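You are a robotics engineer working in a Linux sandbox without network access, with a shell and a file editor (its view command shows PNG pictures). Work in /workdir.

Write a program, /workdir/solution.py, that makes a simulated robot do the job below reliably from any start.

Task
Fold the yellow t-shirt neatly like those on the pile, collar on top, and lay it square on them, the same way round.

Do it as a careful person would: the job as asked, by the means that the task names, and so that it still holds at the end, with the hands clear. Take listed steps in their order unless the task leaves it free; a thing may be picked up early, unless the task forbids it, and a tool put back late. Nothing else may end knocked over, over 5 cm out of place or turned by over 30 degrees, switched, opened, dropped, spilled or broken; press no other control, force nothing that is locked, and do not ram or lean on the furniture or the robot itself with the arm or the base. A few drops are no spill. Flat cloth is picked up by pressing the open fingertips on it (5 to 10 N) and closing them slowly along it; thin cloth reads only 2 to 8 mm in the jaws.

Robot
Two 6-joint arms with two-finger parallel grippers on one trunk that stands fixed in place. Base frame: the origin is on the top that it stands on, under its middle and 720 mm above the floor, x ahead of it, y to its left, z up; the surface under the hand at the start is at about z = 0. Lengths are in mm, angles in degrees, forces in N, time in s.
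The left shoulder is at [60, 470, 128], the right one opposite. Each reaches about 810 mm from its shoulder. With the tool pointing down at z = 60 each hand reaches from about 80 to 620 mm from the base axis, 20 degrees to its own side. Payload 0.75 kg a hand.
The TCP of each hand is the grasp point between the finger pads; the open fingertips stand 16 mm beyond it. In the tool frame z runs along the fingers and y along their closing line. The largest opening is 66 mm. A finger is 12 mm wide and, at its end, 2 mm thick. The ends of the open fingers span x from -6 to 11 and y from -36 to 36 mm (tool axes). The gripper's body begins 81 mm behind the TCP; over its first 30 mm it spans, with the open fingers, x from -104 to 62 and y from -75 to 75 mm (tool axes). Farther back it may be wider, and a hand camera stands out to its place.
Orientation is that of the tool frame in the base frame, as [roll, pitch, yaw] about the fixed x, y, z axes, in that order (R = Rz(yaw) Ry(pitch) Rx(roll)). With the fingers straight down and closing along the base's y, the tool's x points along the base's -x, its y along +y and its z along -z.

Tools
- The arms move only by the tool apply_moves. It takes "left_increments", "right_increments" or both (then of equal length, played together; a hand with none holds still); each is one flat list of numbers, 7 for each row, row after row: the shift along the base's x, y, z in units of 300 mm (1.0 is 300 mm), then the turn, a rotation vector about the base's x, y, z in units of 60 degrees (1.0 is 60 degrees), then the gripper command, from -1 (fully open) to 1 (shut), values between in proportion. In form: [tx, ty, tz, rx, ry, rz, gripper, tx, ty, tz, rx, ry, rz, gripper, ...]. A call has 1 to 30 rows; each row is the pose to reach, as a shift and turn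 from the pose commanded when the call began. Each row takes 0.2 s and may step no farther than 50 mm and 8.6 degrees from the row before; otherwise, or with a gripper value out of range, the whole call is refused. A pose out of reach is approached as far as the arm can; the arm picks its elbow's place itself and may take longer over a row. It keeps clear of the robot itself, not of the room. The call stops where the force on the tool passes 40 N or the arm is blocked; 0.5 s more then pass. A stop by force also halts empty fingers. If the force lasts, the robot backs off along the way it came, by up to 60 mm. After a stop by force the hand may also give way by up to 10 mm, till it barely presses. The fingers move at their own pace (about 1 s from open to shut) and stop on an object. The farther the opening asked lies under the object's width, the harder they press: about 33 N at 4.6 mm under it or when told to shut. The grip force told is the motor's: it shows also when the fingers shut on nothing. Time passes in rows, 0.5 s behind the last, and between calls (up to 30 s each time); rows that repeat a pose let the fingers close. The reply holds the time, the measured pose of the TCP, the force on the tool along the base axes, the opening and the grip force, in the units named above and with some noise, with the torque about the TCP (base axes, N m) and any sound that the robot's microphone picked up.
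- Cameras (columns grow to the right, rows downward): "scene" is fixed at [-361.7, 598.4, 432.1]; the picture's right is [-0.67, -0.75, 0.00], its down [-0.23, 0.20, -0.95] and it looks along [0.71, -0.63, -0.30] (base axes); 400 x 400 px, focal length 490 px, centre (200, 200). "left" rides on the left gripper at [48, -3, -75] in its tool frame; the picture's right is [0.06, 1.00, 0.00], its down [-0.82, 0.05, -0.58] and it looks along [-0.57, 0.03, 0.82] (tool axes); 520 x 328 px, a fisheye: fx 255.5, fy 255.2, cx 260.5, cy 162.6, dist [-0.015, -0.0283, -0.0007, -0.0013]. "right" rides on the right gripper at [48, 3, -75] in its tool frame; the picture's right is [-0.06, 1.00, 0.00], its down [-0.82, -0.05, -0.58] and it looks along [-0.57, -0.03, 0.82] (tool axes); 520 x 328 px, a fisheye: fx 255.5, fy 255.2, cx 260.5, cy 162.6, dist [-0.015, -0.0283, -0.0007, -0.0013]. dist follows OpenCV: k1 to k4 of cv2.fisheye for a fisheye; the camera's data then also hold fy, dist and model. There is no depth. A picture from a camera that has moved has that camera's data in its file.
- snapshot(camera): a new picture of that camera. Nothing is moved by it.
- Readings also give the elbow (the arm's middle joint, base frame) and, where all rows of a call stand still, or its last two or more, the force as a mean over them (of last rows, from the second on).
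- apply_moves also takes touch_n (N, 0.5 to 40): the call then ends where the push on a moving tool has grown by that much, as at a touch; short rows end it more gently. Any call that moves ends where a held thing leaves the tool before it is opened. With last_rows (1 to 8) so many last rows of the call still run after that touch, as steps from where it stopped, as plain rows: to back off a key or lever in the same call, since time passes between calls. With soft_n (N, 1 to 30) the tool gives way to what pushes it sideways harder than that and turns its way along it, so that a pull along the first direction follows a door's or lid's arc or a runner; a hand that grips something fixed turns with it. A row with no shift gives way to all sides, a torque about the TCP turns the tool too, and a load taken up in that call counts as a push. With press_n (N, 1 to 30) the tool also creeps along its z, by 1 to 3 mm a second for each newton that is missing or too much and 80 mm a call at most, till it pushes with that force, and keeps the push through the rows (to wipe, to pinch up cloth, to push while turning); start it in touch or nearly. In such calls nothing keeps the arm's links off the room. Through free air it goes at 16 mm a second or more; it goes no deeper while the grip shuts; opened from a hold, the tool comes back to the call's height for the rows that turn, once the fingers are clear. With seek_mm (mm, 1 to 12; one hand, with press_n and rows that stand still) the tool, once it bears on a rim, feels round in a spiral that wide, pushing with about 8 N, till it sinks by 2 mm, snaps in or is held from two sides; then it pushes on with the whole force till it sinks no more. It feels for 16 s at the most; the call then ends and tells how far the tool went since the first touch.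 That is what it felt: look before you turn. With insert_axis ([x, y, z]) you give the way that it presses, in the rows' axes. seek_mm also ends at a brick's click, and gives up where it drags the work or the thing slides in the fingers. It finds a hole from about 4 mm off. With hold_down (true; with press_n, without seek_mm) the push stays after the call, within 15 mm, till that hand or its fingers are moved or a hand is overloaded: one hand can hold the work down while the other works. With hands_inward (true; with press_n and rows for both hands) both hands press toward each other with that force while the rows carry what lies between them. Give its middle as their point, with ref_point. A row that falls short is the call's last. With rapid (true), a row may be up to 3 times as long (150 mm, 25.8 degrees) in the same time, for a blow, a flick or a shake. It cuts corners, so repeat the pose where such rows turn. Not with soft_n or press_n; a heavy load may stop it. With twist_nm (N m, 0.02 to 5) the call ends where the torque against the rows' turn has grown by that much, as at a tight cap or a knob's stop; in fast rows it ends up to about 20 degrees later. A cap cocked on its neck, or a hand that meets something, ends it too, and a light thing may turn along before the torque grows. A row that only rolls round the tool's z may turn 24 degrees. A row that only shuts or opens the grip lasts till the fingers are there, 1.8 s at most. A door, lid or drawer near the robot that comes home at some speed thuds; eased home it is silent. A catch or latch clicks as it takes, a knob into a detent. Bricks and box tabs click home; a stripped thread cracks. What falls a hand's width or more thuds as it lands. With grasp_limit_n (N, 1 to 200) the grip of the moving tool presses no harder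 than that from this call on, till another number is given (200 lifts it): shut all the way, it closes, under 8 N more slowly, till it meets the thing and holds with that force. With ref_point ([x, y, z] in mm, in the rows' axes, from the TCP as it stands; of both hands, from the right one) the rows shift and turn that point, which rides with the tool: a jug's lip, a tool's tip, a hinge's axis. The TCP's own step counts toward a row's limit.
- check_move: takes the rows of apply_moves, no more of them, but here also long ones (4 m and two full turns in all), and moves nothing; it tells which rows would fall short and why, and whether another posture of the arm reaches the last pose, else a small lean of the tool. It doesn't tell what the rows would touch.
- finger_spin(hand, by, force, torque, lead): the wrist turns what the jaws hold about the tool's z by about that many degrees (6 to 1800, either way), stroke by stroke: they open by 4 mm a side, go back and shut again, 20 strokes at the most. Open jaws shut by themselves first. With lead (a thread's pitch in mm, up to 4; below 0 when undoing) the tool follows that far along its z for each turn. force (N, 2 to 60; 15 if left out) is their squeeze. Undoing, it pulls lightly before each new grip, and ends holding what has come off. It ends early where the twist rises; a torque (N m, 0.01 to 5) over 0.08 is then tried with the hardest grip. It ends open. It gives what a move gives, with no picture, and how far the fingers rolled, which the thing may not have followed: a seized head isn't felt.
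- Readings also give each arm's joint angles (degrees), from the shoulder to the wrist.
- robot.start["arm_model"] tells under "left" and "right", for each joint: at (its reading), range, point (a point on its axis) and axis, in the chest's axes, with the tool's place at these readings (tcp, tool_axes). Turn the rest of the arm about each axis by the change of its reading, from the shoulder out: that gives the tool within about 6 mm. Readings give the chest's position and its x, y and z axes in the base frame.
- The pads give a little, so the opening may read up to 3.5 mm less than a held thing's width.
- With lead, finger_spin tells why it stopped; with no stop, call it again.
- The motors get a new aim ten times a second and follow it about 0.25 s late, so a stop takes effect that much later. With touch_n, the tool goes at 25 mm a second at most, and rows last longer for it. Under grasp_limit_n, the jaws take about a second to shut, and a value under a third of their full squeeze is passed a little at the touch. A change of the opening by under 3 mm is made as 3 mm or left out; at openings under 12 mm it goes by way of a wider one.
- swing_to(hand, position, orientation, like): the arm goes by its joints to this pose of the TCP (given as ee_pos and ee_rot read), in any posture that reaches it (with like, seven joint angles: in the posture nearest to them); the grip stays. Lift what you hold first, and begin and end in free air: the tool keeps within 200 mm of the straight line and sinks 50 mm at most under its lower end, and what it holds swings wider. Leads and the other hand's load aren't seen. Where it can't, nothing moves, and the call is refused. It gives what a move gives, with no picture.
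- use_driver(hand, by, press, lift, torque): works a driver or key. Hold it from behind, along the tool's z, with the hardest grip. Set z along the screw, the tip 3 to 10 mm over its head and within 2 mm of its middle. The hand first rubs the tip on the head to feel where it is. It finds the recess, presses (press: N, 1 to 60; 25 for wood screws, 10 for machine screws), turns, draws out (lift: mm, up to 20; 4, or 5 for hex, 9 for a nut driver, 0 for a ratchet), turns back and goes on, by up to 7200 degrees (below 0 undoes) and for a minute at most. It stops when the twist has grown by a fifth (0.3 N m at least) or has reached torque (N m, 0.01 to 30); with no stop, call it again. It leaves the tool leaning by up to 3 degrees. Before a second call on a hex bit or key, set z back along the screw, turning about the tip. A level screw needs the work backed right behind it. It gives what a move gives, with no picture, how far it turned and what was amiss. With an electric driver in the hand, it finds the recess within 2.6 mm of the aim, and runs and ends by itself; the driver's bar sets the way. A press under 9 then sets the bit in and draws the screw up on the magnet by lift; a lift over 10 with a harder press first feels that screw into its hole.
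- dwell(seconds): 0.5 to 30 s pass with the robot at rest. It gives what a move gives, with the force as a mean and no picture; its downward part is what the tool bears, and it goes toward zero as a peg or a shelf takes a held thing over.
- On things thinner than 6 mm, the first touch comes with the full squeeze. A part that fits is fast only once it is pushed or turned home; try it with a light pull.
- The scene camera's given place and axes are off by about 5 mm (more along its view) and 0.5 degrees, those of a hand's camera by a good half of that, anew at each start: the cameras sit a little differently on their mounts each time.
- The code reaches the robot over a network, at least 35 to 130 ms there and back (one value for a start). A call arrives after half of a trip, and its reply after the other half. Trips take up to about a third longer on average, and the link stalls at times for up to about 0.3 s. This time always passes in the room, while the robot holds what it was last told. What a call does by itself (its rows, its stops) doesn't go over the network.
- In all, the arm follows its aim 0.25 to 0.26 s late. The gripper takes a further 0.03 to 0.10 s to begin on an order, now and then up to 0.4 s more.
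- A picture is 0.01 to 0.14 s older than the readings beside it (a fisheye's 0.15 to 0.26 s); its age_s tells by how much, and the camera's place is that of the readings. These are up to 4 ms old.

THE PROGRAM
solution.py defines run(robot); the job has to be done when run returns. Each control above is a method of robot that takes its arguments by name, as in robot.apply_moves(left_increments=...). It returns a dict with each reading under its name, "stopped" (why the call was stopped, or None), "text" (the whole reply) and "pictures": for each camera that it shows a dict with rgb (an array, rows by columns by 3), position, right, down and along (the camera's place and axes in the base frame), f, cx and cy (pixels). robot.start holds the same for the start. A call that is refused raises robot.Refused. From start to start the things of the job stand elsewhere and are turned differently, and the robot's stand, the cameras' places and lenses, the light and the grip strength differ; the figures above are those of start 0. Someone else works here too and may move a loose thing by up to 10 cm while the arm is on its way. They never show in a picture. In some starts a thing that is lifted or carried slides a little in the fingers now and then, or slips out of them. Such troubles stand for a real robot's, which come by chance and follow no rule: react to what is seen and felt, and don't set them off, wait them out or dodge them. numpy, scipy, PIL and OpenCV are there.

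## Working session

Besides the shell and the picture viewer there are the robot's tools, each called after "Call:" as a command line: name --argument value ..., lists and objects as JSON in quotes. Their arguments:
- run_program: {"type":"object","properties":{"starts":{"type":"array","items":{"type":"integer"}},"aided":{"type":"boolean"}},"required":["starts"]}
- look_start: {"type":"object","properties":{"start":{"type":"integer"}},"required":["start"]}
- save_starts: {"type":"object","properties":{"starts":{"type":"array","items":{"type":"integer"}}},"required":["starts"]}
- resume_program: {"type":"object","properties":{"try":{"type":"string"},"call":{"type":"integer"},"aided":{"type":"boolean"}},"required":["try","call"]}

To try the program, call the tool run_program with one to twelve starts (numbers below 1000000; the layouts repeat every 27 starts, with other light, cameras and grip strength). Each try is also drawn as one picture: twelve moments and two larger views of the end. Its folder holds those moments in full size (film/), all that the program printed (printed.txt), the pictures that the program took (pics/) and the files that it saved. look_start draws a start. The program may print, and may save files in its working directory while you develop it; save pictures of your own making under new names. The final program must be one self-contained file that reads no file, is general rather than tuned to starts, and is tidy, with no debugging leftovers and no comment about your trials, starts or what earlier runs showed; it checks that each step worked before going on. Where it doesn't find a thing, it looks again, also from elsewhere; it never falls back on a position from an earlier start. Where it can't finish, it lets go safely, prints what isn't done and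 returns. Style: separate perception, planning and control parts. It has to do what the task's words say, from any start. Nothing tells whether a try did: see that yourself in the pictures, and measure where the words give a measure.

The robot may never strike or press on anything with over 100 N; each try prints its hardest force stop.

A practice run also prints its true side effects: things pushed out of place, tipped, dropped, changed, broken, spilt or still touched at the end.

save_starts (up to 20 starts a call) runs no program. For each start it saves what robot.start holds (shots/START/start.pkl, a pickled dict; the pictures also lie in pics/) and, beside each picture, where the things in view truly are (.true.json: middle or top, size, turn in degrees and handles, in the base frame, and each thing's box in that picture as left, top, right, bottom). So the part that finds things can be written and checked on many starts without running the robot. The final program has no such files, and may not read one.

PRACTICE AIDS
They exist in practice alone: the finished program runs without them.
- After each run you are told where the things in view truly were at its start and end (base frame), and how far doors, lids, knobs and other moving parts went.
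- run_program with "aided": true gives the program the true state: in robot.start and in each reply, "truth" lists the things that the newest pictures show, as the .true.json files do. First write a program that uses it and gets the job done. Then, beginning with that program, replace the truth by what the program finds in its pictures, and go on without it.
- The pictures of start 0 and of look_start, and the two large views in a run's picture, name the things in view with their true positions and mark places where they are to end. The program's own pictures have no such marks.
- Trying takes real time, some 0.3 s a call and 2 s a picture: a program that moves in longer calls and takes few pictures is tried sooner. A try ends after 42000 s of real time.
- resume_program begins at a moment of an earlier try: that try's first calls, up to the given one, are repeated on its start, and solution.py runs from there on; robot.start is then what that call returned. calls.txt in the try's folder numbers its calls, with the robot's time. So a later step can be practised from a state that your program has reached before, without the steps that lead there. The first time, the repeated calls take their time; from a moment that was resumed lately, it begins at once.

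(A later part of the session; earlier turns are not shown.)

```bash
cd /workdir && cat src/c_shape.py src/d_planning.py
```

```text
# ---------------------------------------------------------------------------
# Perception: the shirt's shape
# ---------------------------------------------------------------------------

# The pattern of a flat t-shirt about its middle: across to the right, and along to the collar.
HEM = np.array([157.0, -212.0])
ARMPIT = np.array([157.0, 40.0])
CUFF = np.array([197.0, 22.0])
SLEEVE = np.array([240.0, 106.0])
SHOULDER_SEAM = np.array([150.0, 166.0])
COLLAR = np.array([50.0, 209.0])
NECK = np.array([20.0, 200.0])
HEM_INWARD, SLEEVE_INWARD = 135.0, 195.0
PATTERN_CELL, PATTERN_SPAN = 2.0, 600.0


class Pattern:
    """A flat piece of cloth, given by the corners of its right half."""

    def __init__(self, *half):
        corners = np.vstack([half, np.array(half[::-1]) * [-1, 1]])
        size = int(2 * PATTERN_SPAN / PATTERN_CELL)
        cells = ((corners[:, ::-1] + PATTERN_SPAN) / PATTERN_CELL).round().astype(np.int32)
        self.field = PATTERN_CELL * signed_distance(cv2.fillPoly(np.zeros((size, size), np.uint8), [cells], 1) > 0)
        self.points = resample(corners, 14.0)

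    def distance(self, points):
        return lookup(self.field, (points + PATTERN_SPAN) / PATTERN_CELL)


SHIRT = Pattern(HEM, ARMPIT, CUFF, SLEEVE, SHOULDER_SEAM, COLLAR, NECK)
BODY = Pattern(HEM, SHOULDER_SEAM, COLLAR, NECK)


def beyond_fold(points, angle, offset):
    """How far points lie beyond a fold line, and the line's normal."""
    normal = unit(angle)
    return (points * normal).sum(-1, keepdims=True) - np.asarray(offset)[..., None], normal


def folded(points, folds):
    for angle, offset in folds:
        beyond, normal = beyond_fold(points, angle, offset)
        points = points - 2 * np.maximum(beyond, 0.0) * normal
    return points


class Shape:
    """The shirt lying on the table, folded along lines given as (normal's angle, offset).

    The sleeves may be tucked in.
    """

    def __init__(self, centre, toward, folds=()):
        self.frame = Box(np.asarray(centre, float), toward, 0.0, 0.0)
        self.folds = [tuple(fold) for fold in folds]

    def place(self, points):
        return self.frame.place(folded(np.asarray(points, float), self.folds))

    def folded_along(self, fold):
        return Shape(self.frame.centre, self.frame.heading, self.folds + [fold])

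    def corner(self, point, inward, side):
        """A corner of the pattern's right half, or for side -1 its mirror image, on the table."""
        tip, inside = self.place(np.array([point, point + 5.0 * unit(inward)]) * [side, 1])
        return Corner(tip, heading(inside - tip))

    def distance(self, xy, pattern):
        """The signed distance of table points from the folded pattern."""
        points = self.frame.local(xy)[None]
        cut = np.full(points.shape[:-1], -np.inf)
        for angle, offset in reversed(self.folds):
            beyond, normal = beyond_fold(points, angle, offset)
            cut = np.concatenate([np.maximum(cut, beyond[..., 0])] * 2)
            points = np.concatenate([points, points - 2 * beyond * normal])
        return np.maximum(cut, pattern.distance(points)).min(0)

    def errors(self, outline):
        """How far the outline is from this shape, and this shape's edges are outside the outline."""
        points = outline.points[::3]
        return np.r_[np.maximum(self.distance(points, SHIRT), 0.0) + np.minimum(self.distance(points, BODY), 0.0),
                     np.maximum(outline.distance(self.place(BODY.points)), 0.0)]

    def misfit(self, outline):
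        return np.sqrt(np.mean(self.errors(outline) ** 2))

    def fitted(self, outline):
        def shape(values):
            return Shape(values[:2], values[2], values[3:].reshape(-1, 2))
        start = np.r_[self.frame.centre, self.frame.heading, np.ravel(self.folds)]
        return shape(least_squares(lambda values: shape(values).errors(outline), start, x_scale="jac",
                                   loss="soft_l1", f_scale=3.0, max_nfev=25).x)


def find_hem(outline):
    """How well the outline fits a hem that lies spread out with the sides next to it, and the shirt's shape."""
    edges = BODY.points[(BODY.points[:, 1] < -60.0) & (length(np.abs(BODY.points) - np.abs(HEM)) > 30.0)]

    def errors(pose):
        return outline.distance(Shape(pose[:2], pose[2]).place(edges))

    found = [(np.inf, None)]
    for first, second in itertools.permutations(outline.corners(), 2):
        hem, middle = first.point - second.point, (first.point + second.point) / 2
        toward = heading(hem) + 90.0
        if 200.0 < length(hem) < 350.0 and outline.distance(middle + 110.0 * unit(toward)) < -60.0:
            pose = least_squares(errors, np.r_[middle - HEM[1] * unit(toward), toward], loss="soft_l1", f_scale=3.0).x
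            shape = Shape(pose[:2], pose[2])
            stray = np.maximum(shape.distance(outline.points, SHIRT) - 25.0, 0.0)
            found.append((np.sqrt(np.mean(errors(pose) ** 2) + np.mean(stray ** 2)), shape))
    return min(found, key=lambda entry: entry[0])

# ---------------------------------------------------------------------------
# Planning: free space and the hands' paths
# ---------------------------------------------------------------------------

# Balls that cover a hand: place from the fingertips in tool axes, and radius.
HAND_BALLS = np.array([
    [0, -36, -4, 8], [0, 36, -4, 8], [0, -42, -55, 18], [0, 42, -55, 18],
    [0, -52, -112, 26], [0, 0, -112, 28], [0, 52, -112, 26], [45, 0, -100, 22],
    [-76, 0, -130, 32], [-35, 0, -140, 32], [0, 0, -165, 36], [0, 0, -215, 36]], float)
BALL_RADII = np.r_[HAND_BALLS[:, 3], [30.0] * 4]
FINGER_BALLS = 4
POST_FOOT_RADIUS, POST_FOOT_HEIGHT, POST_RADIUS, POST_SLOPE = 55.0, 100.0, 25.0, 0.3
BASE_RADIUS, BASE_HEIGHT = 85.0, 160.0
ELBOW_RADIUS, HAND_GAP = 55.0, 35.0
HOVER = 45.0

# A waypoint: the turn counts from the pinch, the pace is in mm a row, and a rest ends a leg.
Way = namedtuple("Way", "point height turn pace rest", defaults=(0.0, 40.0, False))
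Path = namedtuple("Path", "tips tools")
Carry = namedtuple("Carry", "grips paths paces rests")


def balls(links):
    hand = links.tip[..., None, :] + HAND_BALLS[:, :3] @ np.swapaxes(links.tool, -1, -2)
    share = np.array([0.15, 0.3, 0.45, 0.6])[:, None]
    forearm = links.wrist[..., None, :] * (1 - share) + links.elbow[..., None, :] * share
    return np.concatenate([hand, forearm], -2)


def gap_between(first, second):
    """The free distance between two arms' hands and forearms."""
    distances = length(balls(first)[..., :, None, :] - balls(second)[..., None, :, :])
    return (distances - BALL_RADII[:, None] - BALL_RADII).min((-1, -2))


def view_pose(hand, tip, lean, spin):
    toward = outward(hand, tip)
    return np.array(tip, float), tool_axes(toward + SIDE[hand] * spin, lean * unit(toward))


class Room:
    """What the hands keep clear of: the table, the walls, the robot's post and the pile."""

    def __init__(self):
        self.walls = unit(np.array([-90.0, 90.0])), np.full(2, LEAST_SIDE_ROOM)
        self.pile, self.pile_top = None, 0.0

    def wall_distance(self, xy):
        normals, distances = self.walls
        return (distances - xy @ normals.T).min(-1)

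    def surface(self, xy, margin=0.0):
        if self.pile is None:
            return np.zeros(np.shape(xy)[:-1])
        return self.pile_top * (self.pile.distance(xy) < margin)

    def clearance(self, links):
        """The least free distance round an arm; only the fingers may touch down."""
        centres = balls(links)
        xy, z = centres[..., :2], centres[..., 2]
        foot = np.maximum(length(xy) - POST_FOOT_RADIUS, z - POST_FOOT_HEIGHT)
        post = length(xy + np.maximum(z - 80.0, 0.0)[..., None] * [POST_SLOPE, 0.0]) - POST_RADIUS
        bases = [np.maximum(length(xy - SHOULDER[hand][:2]) - BASE_RADIUS, z - BASE_HEIGHT) for hand in HANDS]
        free = np.min([self.wall_distance(xy), foot, post, *bases], 0) - BALL_RADII - 10.0
        above = z - self.surface(xy, BALL_RADII) - BALL_RADII
        elbow = self.wall_distance(links.elbow[..., :2]) - ELBOW_RADIUS
        return np.min([free.min(-1), above[..., FINGER_BALLS:].min(-1), elbow], 0)


class Planner:
    """Chooses how the hands stand to pinch the cloth and how they lean as they carry it."""

    LEANS = np.arange(0.0, 101.0, 5.0)

    def __init__(self, arms, room):
        self.arms, self.room = arms, room

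    def feasible(self, hand, tips, tools):
        joints = self.arms[hand].joints(tips, tools)
        return (joint_margin(joints) > 0) & (self.room.clearance(self.arms[hand].links(joints)) > 0)

    def stances(self, hand, grip, floor):
        """The yaws and tilts in which the hand can pinch, best first, with their costs."""
        skew, flip, tilt = (grid.ravel() for grid in np.meshgrid(
            np.arange(-90.0, 90.0, 10.0), [0.0, 180.0], np.arange(-42.0, 43.0, 7.0)))
        yaw = grip.closing - 90.0 + skew + flip
        tools = tool_axes(yaw, tilt[:, None] * unit(yaw))
        usable = np.all([self.feasible(hand, at_height(grip.point, floor + z), tools) for z in (0.0, HOVER)], 0)
        cost = (np.abs(skew) + np.maximum(np.abs(skew) - 45.0, 0.0) + 0.5 * np.abs(tilt)
                + 7.0 * (1.0 - unit(yaw - grip.inward)[:, 0]))
        order = np.flatnonzero(usable)[np.argsort(cost[usable])]
        return [(cost[i], yaw[i], tilt[i]) for i in order]

    def path(self, hand, tips, turns, yaw, tilt, least_lean):
        """The path through `tips` that leans the tool outward as little as the arm allows, or None."""
        travelled = np.r_[0.0, np.cumsum(length(np.diff(tips, axis=0)))]
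        kept = np.clip(1.0 - travelled / 300.0, 0.0, 1.0)[:, None] * tilt * unit(yaw)
        radial = unit(outward(hand, tips))
        tools = tool_axes((yaw + turns)[:, None], kept[:, None] + self.LEANS[:, None] * radial[:, None])
        lean = self.LEANS + (kept * radial).sum(-1, keepdims=True)
        cost = np.where(self.feasible(hand, tips[:, None], tools),
                        self.LEANS + 3.0 * np.maximum(least_lean - lean, 0.0), np.inf)
        change = np.abs(self.LEANS[:, None] - self.LEANS)
        change = np.where(change <= 10.0, change ** 2, np.inf)
        total, choices = np.where(self.LEANS == 0.0, 0.0, np.inf), []
        for row in cost[1:]:
            choices.append((total + change).argmin(1))
            total = (total + change).min(1) + row
        if not np.isfinite(total.min()):
            return None
        steps = [total.argmin()]
        for choice in reversed(choices):
            steps.append(choice[steps[-1]])
        leans = ndimage.uniform_filter1d(ndimage.maximum_filter1d(self.LEANS[steps[::-1]], 3), 3)
        leans[0] = 0.0
        path = Path(tips, tool_axes(yaw + turns, kept + leans[:, None] * radial))
        joints = self.arms[hand].joints(*path)
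        return path if np.abs(np.diff(joints, axis=0)).max() < 30.0 and joint_margin(joints).min() > -3.0 else None

    def carry(self, grips, ways):
        """Plan pinching as `grips` tell and going along `ways`; the last leg is that of the opened hands."""
        floors = {hand: float(self.room.surface(grip.point)) + grip.thickness for hand, grip in grips.items()}
        marks = {hand: np.array([[*grips[hand].held, floors[hand], 0.0]]
                                + [[*way.point, way.height, way.turn] for way in ways[hand]]) for hand in grips}
        stretches = np.max([length(np.diff(mark, axis=0) * [1, 1, 1, 3]) for mark in marks.values()], 0)
        counts = np.ceil(stretches / 20.0 + 1e-6).astype(int)
        stops = np.r_[0, np.cumsum(counts)]
        samples = {hand: np.stack([np.interp(np.arange(stops[-1] + 1), stops, column) for column in mark.T], -1)
                   for hand, mark in marks.items()}
        lead = next(iter(ways.values()))
        paces = np.repeat([way.pace for way in lead], counts)
        rests = [0] + [stop for stop, way in zip(stops[1:], lead) if way.rest]
        known = {}

        def option(hand, stance, least_lean):
            key = (hand, stance, least_lean)
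            if key not in known:
                known[key] = self.path(hand, samples[hand][:, :3], samples[hand][:, 3], *stance[1:], least_lean)
            return known[key]

        stances = [self.stances(hand, grips[hand], floors[hand])[:60] for hand in grips]
        for choice in sorted(itertools.product(*stances), key=lambda pair: sum(stance[0] for stance in pair)):
            for least_lean in (0.0, 30.0)[:len(grips)]:
                paths = {}
                for hand, stance in zip(grips, choice):
                    paths[hand] = option(hand, stance, least_lean)
                    if paths[hand] is None:
                        break
                else:
                    if self.apart(paths):
                        return Carry(grips, paths, paces, rests)
        raise Unreachable("the hands cannot reach that far")

    def apart(self, paths):
        links = [self.arms[hand].links(self.arms[hand].joints(*path)) for hand, path in paths.items()]
        return len(links) < 2 or gap_between(*links).min() > HAND_GAP

    def parked(self, hand):
        return self.arms[hand].joints(*view_pose(hand, (340, 380 * SIDE[hand], 280), 15, 90))

    def leg(self, starts, ends):
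        """How crowded a straight joint move of both arms is, and its paths, with the hands' spins timed best."""
        share = np.linspace(0.0, 1.0, 31)[:, None]
        timings = [np.hstack([share] * 5 + [spin])
                   for spin in (share, np.minimum(2 * share, 1.0), np.maximum(2 * share - 1, 0.0))]
        options = [[starts[hand] + timing * (ends[hand] - starts[hand]) for timing in timings] for hand in HANDS]

        def crowding(pair):
            links = [self.arms[hand].links(joints) for hand, joints in zip(HANDS, pair)]
            spare = [gap_between(*links) - HAND_GAP, *(self.room.clearance(arm) for arm in links)]
            return (np.minimum(spare, 0.0) ** 2).sum()

        best = min(itertools.product(*options), key=crowding)
        return crowding(best), best

    def route(self, starts, ends):
        """Joint paths of both arms through free air: at once, one after the other, or with one parked between."""
        detours = [[]] + [[{**starts, hand: ends[hand]}] for hand in HANDS] \
            + [[{**pose, hand: self.parked(hand)} for pose in (starts, ends)] for hand in HANDS]
        routes = []
        for stops in detours:
            legs = [self.leg(*pair) for pair in zip([starts] + stops, stops + [ends])]
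            routes.append((sum(crowding for crowding, _ in legs), [paths for _, paths in legs]))
            if routes[-1][0] < 50.0:
                break
        return dict(zip(HANDS, np.concatenate(min(routes, key=lambda route: route[0])[1], 1)))


# ---------------------------------------------------------------------------
# Planning: what to do with the cloth
# ---------------------------------------------------------------------------

REACH = 725.0
PINCH_DEPTH = 14.0
SLEEVE_GAP = 446.0
SLEEVE_HANG, HEM_HANG = 315.0, 410.0
LET_GO, RETREAT = 9.0, 75.0
PINCH_OPENING = 46.0


def choose_placement(room, width):
    """Where the flat shirt is to lie so that the hands reach all its folds with most to spare."""
    x, y, toward = (grid.ravel() for grid in np.meshgrid(
        np.arange(240.0, 480.0, 8.0), np.arange(-20.0, 240.0, 8.0), np.arange(85.0, 128.0, 2.5)))
    centres = np.stack([x, y], -1)
    axes = unit(np.stack([toward - 90.0, toward], -1))

    def place(*points):
        return centres[:, None] + np.array(points) @ axes

    def reach(hand, *points):
        return REACH - length(place(*points) - SHOULDER[hand][:2])

    near = np.array([-1, 1])
    hem, sleeve = HEM + PINCH_DEPTH * unit(HEM_INWARD), SLEEVE + PINCH_DEPTH * unit(SLEEVE_INWARD)
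    hung = hem + [0.0, HEM_HANG + 20.0]
    outline = place(*SHIRT.points[::3])
    margins = [reach("right", hem, hem * near), reach("left", sleeve),
               reach("left", [width / 2 - 12.0, hem[1]]) + 15.0, reach("right", [12.0 - width / 2, 185.0]),
               room.wall_distance(place(hem, sleeve)) - 45.0,
               room.pile.distance(outline) - 5.0, room.pile.distance(place(hem * near)) - 45.0,
               length(outline) - POST_FOOT_RADIUS - 20.0, length(place(sleeve * near)) - 125.0,
               reach("right", hung * near) - 10.0]
    best = np.hstack(margins).min(1).argmax()
    return Shape(centres[best], toward[best])


def letting_go(point, floor, turn, pace=25.0):
    return [Way(point, floor + LET_GO, turn, pace, True), Way(point, floor + RETREAT, turn, 40.0, True)]


def dragging(room, grip, escape, extra_turn):
    """Pull a corner out toward `escape`, let the shirt hang from it and trail it over the table."""
    start = np.array([260.0, -10.0])
    toward = next((angle for angle in np.arange(50.0, 90.0, 2.0)
                   if room.wall_distance(start + 470.0 * unit(angle)) > 110.0), 90.0)
    turn = wrap(toward + 180.0 - grip.inward) + extra_turn
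    clear = grip.point + 80.0 * unit(escape)
    floor = float(room.surface(grip.point))
    return [Way(grip.point + 20.0 * unit(escape), floor + 35.0), Way(clear, floor + 100.0),
            Way(0.8 * clear + 0.2 * start, 300.0, 0.4 * turn, 45.0), Way(start, 520.0, turn, 45.0, True),
            Way(start + 60.0 * unit(toward), 450.0, turn, 35.0), Way(start + 430.0 * unit(toward), 60.0, turn, 45.0),
            *letting_go(start + 470.0 * unit(toward), 0.0, turn)]


def far_pair(outline, held):
    """A corner that a hand has just let go, and a far one that hung from it.

    Hung from one hand, the other sleeve trails on the outer side; hung from two, it is the sharpest corner below.
    """
    def promise(pair):
        anchor, corner = pair
        return length(corner.point - anchor.point) + (0.6 * corner.point[0] if len(held) == 1 else -4.0 * corner.angle)

    corners = outline.corners()
    anchors = [min(corners, key=lambda corner: length(corner.point - point)) for point in held]
    pairs = [(anchor, corner) for anchor in anchors for corner in corners
             if length(corner.point - anchor.point) > 300.0 and length(corner.point - held).min() > 150.0]
    return max(pairs, key=promise, default=None)


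RISE = [(0.15, 0.55), (0.35, 0.9), (0.57, 1), (0.8, 1), (1, 1)]


def laying(room, starts, ends, toward, hang, drag, rise=RISE, clear=25.0, side=0.0):
    """Lift the cloth with both hands until it hangs free, and lay it down along `toward` to end at `ends`."""
    def span(grips):
        across = grips["left"].held - grips["right"].held
        return grips["right"].held + across / 2, 90.0 + wrap(heading(across) - 90.0), length(across)

    floor = float(max(room.surface(end.point, 30.0) for end in ends.values()))
    aside = side * unit(toward + 90.0)
    run_up = (hang + drag - 20.0) * unit(toward) - aside
    first, last = span(starts), span({hand: end._replace(point=end.point - run_up) for hand, end in ends.items()})
    ways = {}
    for hand, start in starts.items():
        end, swing = ends[hand], last[1] - first[1]
        turn = swing + wrap(2 * (end.closing - start.closing - swing)) / 2

        def on_the_way(share, lift):
            middle, across, gap = (a + share * (b - a) for a, b in zip(first, last))
            return Way(middle + SIDE[hand] * gap / 2 * unit(across), floor + lift * (hang + clear), share * turn, 45.0,
                       share == 1.0)

        ways[hand] = [Way(start.held, float(room.surface(start.point)) + 40.0, 0.0, 30.0),
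                      *(on_the_way(*stage) for stage in rise),
                      Way(end.point - run_up + 40.0 * unit(toward), floor + hang - 25.0, turn, 30.0),
                      Way(end.point - (drag + 25.0) * unit(toward), floor + 40.0, turn),
                      *letting_go(end.point, floor, turn)]
    return ways


class Fold:
    HEIGHT, COMB, TOP = 12.0, 0.0, 90.0


def folding(grip, frame, fold, bulge):
    """A low arc that rolls the cloth over until its folded edge, a loop of radius `bulge`, lies on the fold line."""
    beyond, normal = beyond_fold(frame.local(grip.point), *fold)
    way = frame.place(-normal) - frame.centre
    slack = PINCH_OPENING - grip.sweep + 6.0 + 1.1 * bulge
    start, end = grip.held, grip.point + (2 * beyond - slack) * way
    top = min(25.0 + bulge + 0.28 * length(end - start), Fold.TOP)
    arc = [(0.06, 0.55), (0.25, 0.9), (0.5, 1.0), (0.75, 0.85), (0.93, 0.6)]
    low = Fold.HEIGHT + bulge - 11.0
    return [*(Way(start + share * (end - start), rise * top, 0.0, 32.0) for share, rise in arc),
            Way(end, low, 0.0, 20.0, True), Way(end + Fold.COMB * way, low + 3.0, 0.0, 20.0),
            Way(end + Fold.COMB * way, low + RETREAT, 0.0, 40.0, True)]


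def sliding(room, grip, packet, height):
    """Tow a folded shirt by its folded edge to the pile's collar end, and over the pile until it covers it."""
    pile = room.pile
    turn = wrap(pile.heading - packet.heading)
    end = pile.place(packet.local(grip.held))
    before = pile.place([0.0, pile.length / 2 + 50.0])
    top = room.pile_top + height
    return [Way(grip.held, 40.0, 0.0, 25.0), Way((grip.held + before) / 2, top, 0.7 * turn, 35.0),
            Way(before, top + 10.0, turn, 35.0), Way(end + 30.0 * unit(pile.heading), top, turn, 35.0),
            *letting_go(end, room.pile_top + 5.0, turn, 20.0)]
```

```bash
cd /workdir && cat src/e_control.py src/f_job.py src/z_a.py
```

```text
# ---------------------------------------------------------------------------
# Control
# ---------------------------------------------------------------------------

# Camera stations of both hands: fingertips, outward lean, spin.
LOOK = [(((420, 200, 370), 25, 160), ((420, -150, 350), 28, 160)),
        (((220, 190, 300), 15, 150), ((170, -200, 310), 15, 150)),
        (((440, 100, 360), 35, 125), ((440, -120, 370), 35, 125))]
LOOK_AGAIN = [(((330, 120, 360), 25, 160), ((330, -150, 350), 25, 160)),
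              (((400, 200, 280), 0, 90), ((400, -170, 280), 0, 90)),
              (((80, 150, 220), 25, 160), ((80, -150, 230), 25, 160)),
              (((-60, 250, 220), 0, 125), ((-60, -250, 230), 0, 125))]
SURVEY = [(((420, 130, 180), 35, 90), ((420, -150, 180), 35, 90)),
          (((400, 200, 200), 0, 0), ((400, -170, 200), 0, 0)),
          (((410, 190, 250), 10, -80), ((410, -170, 250), 10, -80))]

ROW_SHIFT, ROW_TURN, CALL_ROWS = 46.0, 8.0, 30
HOLDING_WIDTH = 1.0


def tcp(links):
    return links.tip - TCP_TO_TIP * links.tool[..., 2]


def subdivided(rows, parts):
    steps = np.arange((len(rows) - 1) * parts + 1) / parts
    return np.stack([np.interp(steps, np.arange(len(rows)), column) for column in rows.T], -1)


def press_depth(hand, point):
    """How far to aim under the cloth for a push of some 8 N: the arm is softer the farther it reaches."""
    return np.clip(length(point[:2] - SHOULDER[hand][:2]) / 100.0, 2.5, 7.0)


class Hands:
    """Moves both arms along joint paths, pinches and releases, and takes pictures."""

    def __init__(self, robot, room):
        self.robot, self.room, self.reading = robot, room, robot.start
        self.arms = {hand: Arm(hand) for hand in HANDS}
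        self.planner = Planner(self.arms, room)
        self.aims = {hand: self.joints(hand) for hand in HANDS}
        self.openings = dict.fromkeys(HANDS, FULL_OPENING)
        self.adrift = set(HANDS)
        self.fingers = {}

    def joints(self, hand):
        mirror = -SIDE[hand]
        return np.delete(self.reading[hand + "_joint angles"], 2) * [mirror, 1, 1, mirror, 1, mirror]

    def tip(self, hand):
        return self.arms[hand].links(self.joints(hand)).tip

    def holding(self, hand):
        return self.reading[hand + "_grip_width"] > HOLDING_WIDTH

    def play(self, rows):
        """Send rows of joint angles, in as many calls as they need."""
        while len(next(iter(rows.values()))):
            increments = {}
            for hand, joints in rows.items():
                origin, links = forward(hand, self.aims[hand]), forward(hand, joints[:CALL_ROWS])
                grip = np.full(len(links.tip), 1.0 - 2.0 * self.openings[hand] / FULL_OPENING)
                increments[hand] = np.c_[(tcp(links) - tcp(origin)) / 300.0,
                                         rotation_between(origin.tool, links.tool) / 60.0, grip]
            turned = np.max([length(values[:, 3:6]) for values in increments.values()], 0) * 60.0
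            count = np.argmax(np.r_[turned, 180.0] > 170.0)
            self.reading = self.robot.apply_moves(**{hand + "_increments": values[:count].ravel().tolist()
                                                     for hand, values in increments.items()})
            if self.reading["stopped"] or "out of reach" in self.reading["text"]:
                self.aims.update({hand: self.joints(hand) for hand in rows})
                self.adrift.update(rows)
                raise Setback(self.reading["stopped"] or "a hand fell short of its path")
            self.aims.update({hand: joints[count - 1] for hand, joints in rows.items()})
            rows = {hand: joints[count:] for hand, joints in rows.items()}

    def follow(self, paths, paces=ROW_SHIFT, wait_before=0, wait_after=0):
        """Go from the present aims along joint paths of equal length."""
        paths = {hand: subdivided(np.vstack([self.aims[hand], joints]), 4) for hand, joints in paths.items()}
        paces, needs = np.repeat(paces, 4) if np.ndim(paces) else paces, []
        for hand, joints in paths.items():
            links = forward(hand, joints)
            needs += [length(np.diff(tcp(links), axis=0)) / np.minimum(paces, ROW_SHIFT),
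                      length(rotation_between(links.tool[:-1], links.tool[1:])) / ROW_TURN]
        clock = np.r_[0.0, np.cumsum(np.max(needs, 0) + 1e-6)]
        ticks = np.linspace(0.0, clock[-1], int(np.ceil(clock[-1])) + 1)[1:]
        ticks = np.r_[[0.0] * wait_before, ticks, [clock[-1]] * wait_after]
        self.play({hand: np.stack([np.interp(ticks, clock, column) for column in joints.T], -1)
                   for hand, joints in paths.items()})

    def travel(self, goals, descents=None):
        """Go through free air with open hands and come to rest; a hand without a goal is parked."""
        goals = {hand: goals[hand] if hand in goals else self.planner.parked(hand) for hand in HANDS}
        ends = {**goals, **(descents or {})}
        self.openings = dict.fromkeys(HANDS, FULL_OPENING)
        self.follow({hand: np.vstack([joints, np.linspace(goals[hand], ends[hand], 5)])
                     for hand, joints in self.planner.route(self.aims, goals).items()}, wait_after=3)

    def bend_elbows(self):
        """Get a stretched arm to bend the usual way: with the wrist at its limit it cannot bend the other."""
        for hand in HANDS:
            joints = self.aims[hand].copy()
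            if joints[2] < 20.0:
                joints[2], joints[4] = max(joints[2], 11.2), 126.0
                self.follow({hand: np.linspace(joints, joints + [0, -15, 30, 0, 0, 0], 10)}, 20.0)

    def anchor(self):
        """Tell the robot the aims outright, where its own may have come to differ from them."""
        for hand in sorted(self.adrift):
            links = forward(hand, self.aims[hand])
            angles = Rotation.from_matrix(links.tool).as_euler("xyz", degrees=True)
            self.reading = self.robot.swing_to(hand=hand, position=tcp(links).tolist(), orientation=angles.tolist(),
                                               like=list(self.reading[hand + "_joint angles"]))
        self.adrift.clear()

    def view(self, hand):
        return View(self.arms[hand], self.robot.snapshot(camera=hand)["pictures"][hand], self.joints(hand))

    def views(self, stations):
        views = []
        for station in stations:
            self.travel({hand: self.arms[hand].joints(*view_pose(hand, *pose)) for hand, pose in zip(HANDS, station)})
            views += [self.view(hand) for hand in HANDS]
        for view in views:
            self.fingers[view.arm.hand] = self.fingers.get(view.arm.hand, True) & ~view.open
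        self.anchor()
        return views

    def pinch(self, poses, grips, outline):
        """Look closely, press the open fingertips on the cloth and shut them. Returns the corrections."""
        hovers = {hand: self.arms[hand].joints(tip + HOVER * UP, tool) for hand, (tip, tool) in poses.items()}
        self.travel({hand: joints - [0, 8, 0, 0, 0, 0] for hand, joints in hovers.items()}, hovers)
        shifts, lags, goals, depths = {}, {}, {}, {}
        for hand, (tip, _) in poses.items():
            shifts[hand] = at_height(outline.shift_in(self.view(hand), self.fingers[hand], grips[hand]), 0.0)
            lags[hand], depths[hand] = self.tip(hand) - (tip + HOVER * UP), press_depth(hand, tip)
            goals[hand] = tip + shifts[hand] - lags[hand] - depths[hand] * UP
        self.openings.update(dict.fromkeys(poses, PINCH_OPENING))
        heights, paces = np.array([25.0, 12.0, 0.0]), np.array([25.0, 13.0, 12.0])
        for _ in range(5):
            self.follow({hand: self.arms[hand].joints(goals[hand] + heights[:, None] * UP, tool)
                         for hand, (_, tool) in poses.items()}, paces)
            held_up = {hand: (self.tip(hand) - goals[hand] - lags[hand])[2] for hand in poses}
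            if all(held_up[hand] > 0.55 * depths[hand] for hand in poses):
                break
            for hand in poses:
                goals[hand] = goals[hand] - (depths[hand] - held_up[hand]) * UP
            heights, paces = np.zeros(1), 12.0
        self.openings.update(dict.fromkeys(poses, 0.0))
        shares = np.array([[0.35], [0.7], [1.0]])[-3 if any(grip.sweep for grip in grips.values()) else -1:]
        self.play({hand: self.arms[hand].joints(goals[hand] + shares * at_height(grip.held - grip.point, 0.0),
                                                poses[hand][1]) for hand, grip in grips.items()})
        if len(shares) > 1:
            self.play({hand: self.aims[hand][None] for hand in poses})
        if not all(self.holding(hand) for hand in poses):
            raise Setback("the fingers caught no cloth")
        return shifts

    def carry(self, plan, outline):
        """Pinch the cloth, take it along the planned paths, and let go before their last leg."""
        poses = {hand: (at_height(plan.grips[hand].point, path.tips[0, 2]), path.tools[0])
                 for hand, path in plan.paths.items()}
        shifts = self.pinch(poses, plan.grips, outline)
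        paths = {hand: self.arms[hand].joints(path.tips + shifts[hand], path.tools)
                 for hand, path in plan.paths.items()}
        for first, last in zip(plan.rests, plan.rests[1:]):
            releasing = last == plan.rests[-1]
            if releasing:
                self.openings.update(dict.fromkeys(paths, PINCH_OPENING))
            self.follow({hand: joints[first + 1:last + 1] for hand, joints in paths.items()},
                        plan.paces[first:last], wait_before=int(releasing))
            if not releasing and not all(self.holding(hand) for hand in paths):
                raise Setback("the cloth slipped out of the fingers")

    def upright(self, hand, height):
        """Joint angles that put the hand at a height over its spot, as upright as it can stand there."""
        links = self.arms[hand].links(self.aims[hand])
        tip = at_height(links.tip[:2], height + self.room.surface(links.tip[:2], 40.0))
        toward = outward(hand, tip)
        tools = tool_axes(toward - self.aims[hand][5], Planner.LEANS[:, None] * unit(toward))
        usable = self.planner.feasible(hand, tip, tools)
        return self.arms[hand].joints(tip, tools[usable.argmax()]) if usable.any() else self.aims[hand]

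    def let_go(self):
        """Put down whatever the hands hold and lift them clear."""
        shut = [hand for hand in HANDS if self.openings[hand] == 0.0]
        high = [hand for hand in shut if self.holding(hand) and self.tip(hand)[2] > 90.0]
        if high:
            self.follow({hand: np.linspace(self.aims[hand], self.upright(hand, 70.0), 20) for hand in high})
        self.openings.update(dict.fromkeys(shut, PINCH_OPENING))
        self.follow({hand: self.aims[hand] - np.linspace(0.0, 8.0 * (self.tip(hand)[2] < 150.0), 5)[:, None]
                     * [0, 1, 0, 0, 0, 0] for hand in HANDS}, wait_before=1)


# ---------------------------------------------------------------------------
# The job
# ---------------------------------------------------------------------------

STEP_LIMIT = 24
HEM_FITS = 7.0
FRONT_SEAM = 0.02
SIDE_BULGE, HALF_BULGE, TAPER = 11.0, 18.0, 2.0


class Job:
    """Looks at the shirt, decides on the next step and has the hands do it."""

    FLIP = {}

    def __init__(self, robot):
        self.room = Room()
        self.hands = Hands(robot, self.room)
        self.reference = self.placement = None
        self.held = []
        self.drags = self.lays = 0

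    def survey(self):
        self.hands.bend_elbows()
        views = self.hands.views(LOOK + LOOK_AGAIN + SURVEY)
        calibrate(self.hands.arms, views)
        self.reference = table_texture(views)
        self.room.walls = find_walls(views)
        self.room.pile, self.room.pile_top = find_pile(views)
        self.placement = choose_placement(self.room, self.room.pile.width)

    def views(self, stations):
        views = self.hands.views(stations)
        for view in views:
            register(view, self.reference)
        return views

    def look(self, height):
        views = self.views(LOOK)
        try:
            outline = Outline(views, height)
            if outline.poorly_seen < 0.02:
                return outline
        except Setback:
            pass
        return Outline(views + self.views(LOOK_AGAIN), height)

    def attempt(self, outline, options):
        """Carry out the first of the options, pairs of grips and ways, that the hands can reach."""
        for grips, ways in options:
            try:
                plan = self.hands.planner.carry(grips, ways)
            except Unreachable:
                continue
            self.hands.carry(plan, outline)
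            return [way[-1].point for way in ways.values()]
        raise Unreachable("the hands cannot reach the shirt as it lies")

    def drag(self, outline):
        """Hang the shirt from one corner and trail it out on the table."""
        def awkwardness(corner):
            return corner.angle + 0.8 * abs(wrap(outward("left", outline.centre) - corner.inward))

        grips = [outline.grip(corner) for corner in sorted(outline.corners(), key=awkwardness)]
        self.drags, self.lays = self.drags + 1, 0
        self.held = self.attempt(outline, (
            ({"left": grip}, {"left": dragging(self.room, grip, grip.inward + 180.0 + swerve, more)})
            for grip in grips for swerve in (0.0, -45.0, 45.0, -90.0, 90.0) for more in (0.0, 360.0, -360.0)))

    def lay_by_ends(self, outline, corners):
        """Hold the shirt by two corners, and lay it out away from the robot."""
        starts = dict(zip(HANDS, sorted(map(outline.grip, corners), key=lambda grip: -grip.point[1])))
        gap = min(length(starts["left"].point - starts["right"].point) + 10.0, SLEEVE_GAP)
        pile_side = max(self.room.pile.place([side * self.room.pile.width / 2, self.room.pile.length / 2])[1]
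                        for side in (1, -1))
        middle = np.array([min(self.room.wall_distance(np.array([300.0, 0.0])) + 225.0, 590.0),
                           np.clip(pile_side + 185.0, 70.0, 130.0)])
        ends = {hand: Grip(middle + [0.0, SIDE[hand] * gap / 2], -105.0 * SIDE[hand], -15.0 * SIDE[hand])
                for hand in HANDS}
        self.lays += 1
        self.held = self.attempt(outline, ((starts, laying(self.room, starts, ends, 0.0, SLEEVE_HANG, drag))
                                           for drag in (90.0, 40.0, 0.0)))

    def lay_by_hem(self, outline, shape):
        """Hold the shirt by its hem corners, and lay it in its place the other side up."""
        grips = [outline.edge_grip(shape.corner(HEM, HEM_INWARD, side), shape.frame.heading) for side in (1, -1)]
        frame, gap = self.placement.frame, length(grips[0].point - grips[1].point) + 2.0
        ends = [Grip(frame.place([side * gap / 2, HEM[1] + 25.0]), frame.heading, frame.heading) for side in (-1, 1)]
        order = sorted([0, 1], key=lambda i: -grips[i].point[1])
        starts, ends = ({hand: pair[i] for hand, i in zip(HANDS, order)} for pair in (grips, ends))
        self.attempt(outline, ((starts, laying(self.room, starts, ends, frame.heading + 180.0, HEM_HANG - 10.0, drag,
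                                               **flip))
                               for flip in (self.FLIP, {}) for drag in (70.0, 45.0, 20.0, -10.0)))

    def spread(self, outline):
        """Take the next step toward a shirt that lies flat; True if it should now do so."""
        held, self.held = self.held, []
        misfit, shape = find_hem(outline)
        pair = far_pair(outline, held) if self.lays < 2 else None
        try:
            if misfit < HEM_FITS:
                self.lay_by_hem(outline, shape)
                return True
            if pair:
                return self.lay_by_ends(outline, pair)
        except Unreachable:
            pass
        self.drag(outline)

    def side_grips(self, outline, shape, side):
        """Pinches at the sleeve and, from the hem upward, along that side."""
        frame = shape.frame
        along = frame.local(outline.points)[:, 1]
        closing = frame.heading + 90.0 * side
        sleeve = outline.edge_grip(outline.outermost(closing + 180.0, along > 60.0), closing)
        hem = [outline.edge_grip(shape.corner(HEM, HEM_INWARD, side), closing)]
        hem += [outline.edge_grip(outline.outermost(closing + 180.0, np.abs(along - HEM[1] - up) < 6.0), closing)
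                for up in (35.0, 55.0, 75.0)]
        return sleeve, hem

    def fold_side(self, outline, shape, fold, hands):
        side = round(unit(fold[0])[0])
        sleeve, hems = self.side_grips(outline, shape, side)
        options = [{hand: grip for hand, grip in zip(hands, (sleeve, hem)) if hand} for hem in hems]
        self.attempt(outline, ((grips, {hand: folding(grip, shape.frame, fold, SIDE_BULGE)
                                        for hand, grip in grips.items()}) for grips in options))

    def fold_half(self, outline, strip):
        """Fold the collar's half over the hem's."""
        fold = (90.0, strip.length / 2 - self.room.pile.length - 3.0 - 1.1 * HALF_BULGE)
        grips = {hand: outline.edge_grip(outline.outermost(strip.heading - 45.0 * SIDE[hand]), strip.heading + 180.0,
                                         1.0) for hand in HANDS}
        self.attempt(outline, [(grips, {hand: folding(grip, strip, fold, HALF_BULGE) for hand, grip in grips.items()})])

    def stack(self, outline, packet, height):
        edge = Corner(packet.place([0.0, -packet.length / 2]), packet.heading)
        grip = outline.edge_grip(edge, packet.heading, 4.0)
        self.attempt(outline, [({"right": grip}, {"right": sliding(self.room, grip, packet, height)})])

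    def recover(self):
        for _ in range(3):
            try:
                return self.hands.let_go()
            except (Setback, self.hands.robot.Refused) as trouble:
                print("Setback:", trouble)


def run(robot):
    job = Job(robot)
    for _ in range(STEP_LIMIT):
        try:
            if job.step():
                print("The yellow t-shirt lies folded on the pile.")
                return
        except (Setback, robot.Refused) as trouble:
            print("Setback:", trouble)
            job.recover()
    print("Not done: the yellow t-shirt does not lie neatly folded on the pile.")

import sys,os; sys.path.insert(0,'/workdir/dev')
import rec,time,traceback
print=rec.log
def pick(stage,options):
    k=0
    while True:
        try: os.close(os.open(f'/workdir/locks/{stage}_{k}',os.O_CREAT|os.O_EXCL)); break
        except FileExistsError: k+=1
    print('VARIANT',stage,options[k%len(options)]); return options[k%len(options)]
STRAIGHT=[(0.0,0.55),(0.0,1.0),(0.25,1),(0.5,1),(0.75,1),(1,1)]
class Dev(Job):
    def look(self,height):
        o=Job.look(self,height)
        rec.dump(dict(kind='look',n=self.hands.robot.n,height=height,nviews=len(o.views),play=[v.play for v in o.views],errors={h:a.errors for h,a in self.hands.arms.items()},points=o.points,truth=self.hands.robot.Y,pile=tuple(self.room.pile),top=self.room.pile_top,walls=self.room.walls))
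        return o
    def lay_by_hem(self,outline,shape):
        Outline.SWEEP=pick('sweep',[20.,20.,0.])
        self.FLIP=pick('flip',[{},dict(rise=STRAIGHT,clear=45.),dict(side=70.,clear=45.),dict(rise=STRAIGHT,clear=45.,side=70.)])
        Job.lay_by_hem(self,outline,shape)
def traced(name):
    f=getattr(Dev,name)
    def g(self,*a,**k):
        print('STEP',name,'call',self.hands.robot.n,'real',round(time.time()-self.hands.robot.t0)); self.hands.robot.tag=name; return f(self,*a,**k)
    setattr(Dev,name,g)
for name in('drag','lay_by_hem','lay_by_ends','fold_side','fold_half','stack'): traced(name)
_carry=Hands.carry
def carry(self,plan,outline):
    z=next(iter(plan.paths.values())).tips[:,2]; r=list(plan.rests)
    if self.robot.tag=='lay_by_hem': r.insert(2,r[1]+int(np.argmax(z[r[1]:]<270)))
    if self.robot.tag in('fold_side','fold_half','half_hem','stack'): r.insert(1,int(.55*r[1]))
    plan=plan._replace(rests=r)
    rec.dump(dict(kind='plan',n=self.robot.n,tag=self.robot.tag,paths={h:tuple(p) for h,p in plan.paths.items()},rests=plan.rests,grips={h:tuple(c) for h,c in plan.grips.items()})); return _carry(self,plan,outline)
Hands.carry=carry
_shift=Outline.shift_in
def shift_in(self,*a):
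    s=_shift(self,*a); print('  shift',s); return s
Outline.shift_in=shift_in
def script(job,R,hook=lambda *a:None):
    def tries(height,f,n=3):
        for _ in range(n):
            o=job.look(height)
            try: return o,f(o)
            except Unreachable as e: print('UNREACHABLE',e); return o,None
            except (Setback,R.Refused) as e: print('SETBACK',e); job.recover()
        return o,None
    job.survey(); print('pile',job.room.pile,job.room.pile_top,'placement',job.placement.frame)
    for n in range(5):
        if tries(3.,job.spread)[1]: break
        if time.time()-R.t0>2900: job.look(3.); return
    S={'shape':job.placement}
    def fit(o):
        f=S['shape'].fitted(o); print(' misfit',round(S['shape'].misfit(o),1),'->',round(f.misfit(o),1),f.frame.centre,round(f.frame.heading,1),np.array(f.folds).ravel()); return f
    W=job.room.pile.width+6; far=(-TAPER,W/2-5)
    Fold.HEIGHT,Fold.COMB=pick('release',[(12.,0.),(22.,0.),(16.,35.),(22.,0.),(12.,0.),(24.,35.),(16.,35.)])
    def first(o):
        S['shape']=fit(o); print(' seam',neckline_strength(o.views,"yellow",S['shape'].frame.place([0.0,COLLAR[1]]),S['shape'].frame.heading,3.0))
        job.fold_side(o,S['shape'],far,order[0]); hook(S['shape'].folded_along(far))
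    order=pick('far',[[('left',None),(None,'left')],[('left','right')],[(None,'left'),('left',None)],[('left',None),(None,'left')],[('left','right'),(None,'left')]])
    tries(3.,first)
    if order[1:]: hook(S['shape']); tries(6.,lambda o:job.fold_side(o,S['shape'],far,order[1])); hook(S['shape'].folded_along(far))
    S['shape']=S['shape'].folded_along(far)
    def second(o):
        f=fit(o); near=(180.+TAPER,float(np.clip(W-10-f.folds[0][1],70,100)))
        job.fold_side(o,f,near,('left','right')); S['shape']=f.folded_along(near); hook(S['shape'])
    tries(6.,second)
    half=pick('half',[(90.,25.),(140.,60.),(90.,60.),(140.,25.)]); Fold.TOP=half[0]
    def third(o):
        f=fit(o); S['box']=b=Box.around(o.points,f.frame.heading); print(' strip',b)
        job.fold_half(o,b); hook(f.folded_along((90.,-25.))); return True
    if not tries(10.,third)[1]: return
    def fourth(o):
        b=Box.around(o.points,S['box'].heading+180); print(' packet',b,R.Y and R.Y.get('size'))
        job.stack(o,b,half[1])
    tries(16.,fourth)
    R.snapshot(camera='scene'); o=job.look(job.room.pile_top+14.); p=job.room.pile
    b,seam=collar_box(o.views,'yellow',o.points,job.room.pile_top+20.)
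    print('on the pile:',p.local(b.centre),wrap(b.heading-p.heading),b.width,b.length,seam,R.Y)
def run(robot):
    R=rec.Rec(robot)
    try: script(Dev(R),R)
    except Exception: print(traceback.format_exc())
```

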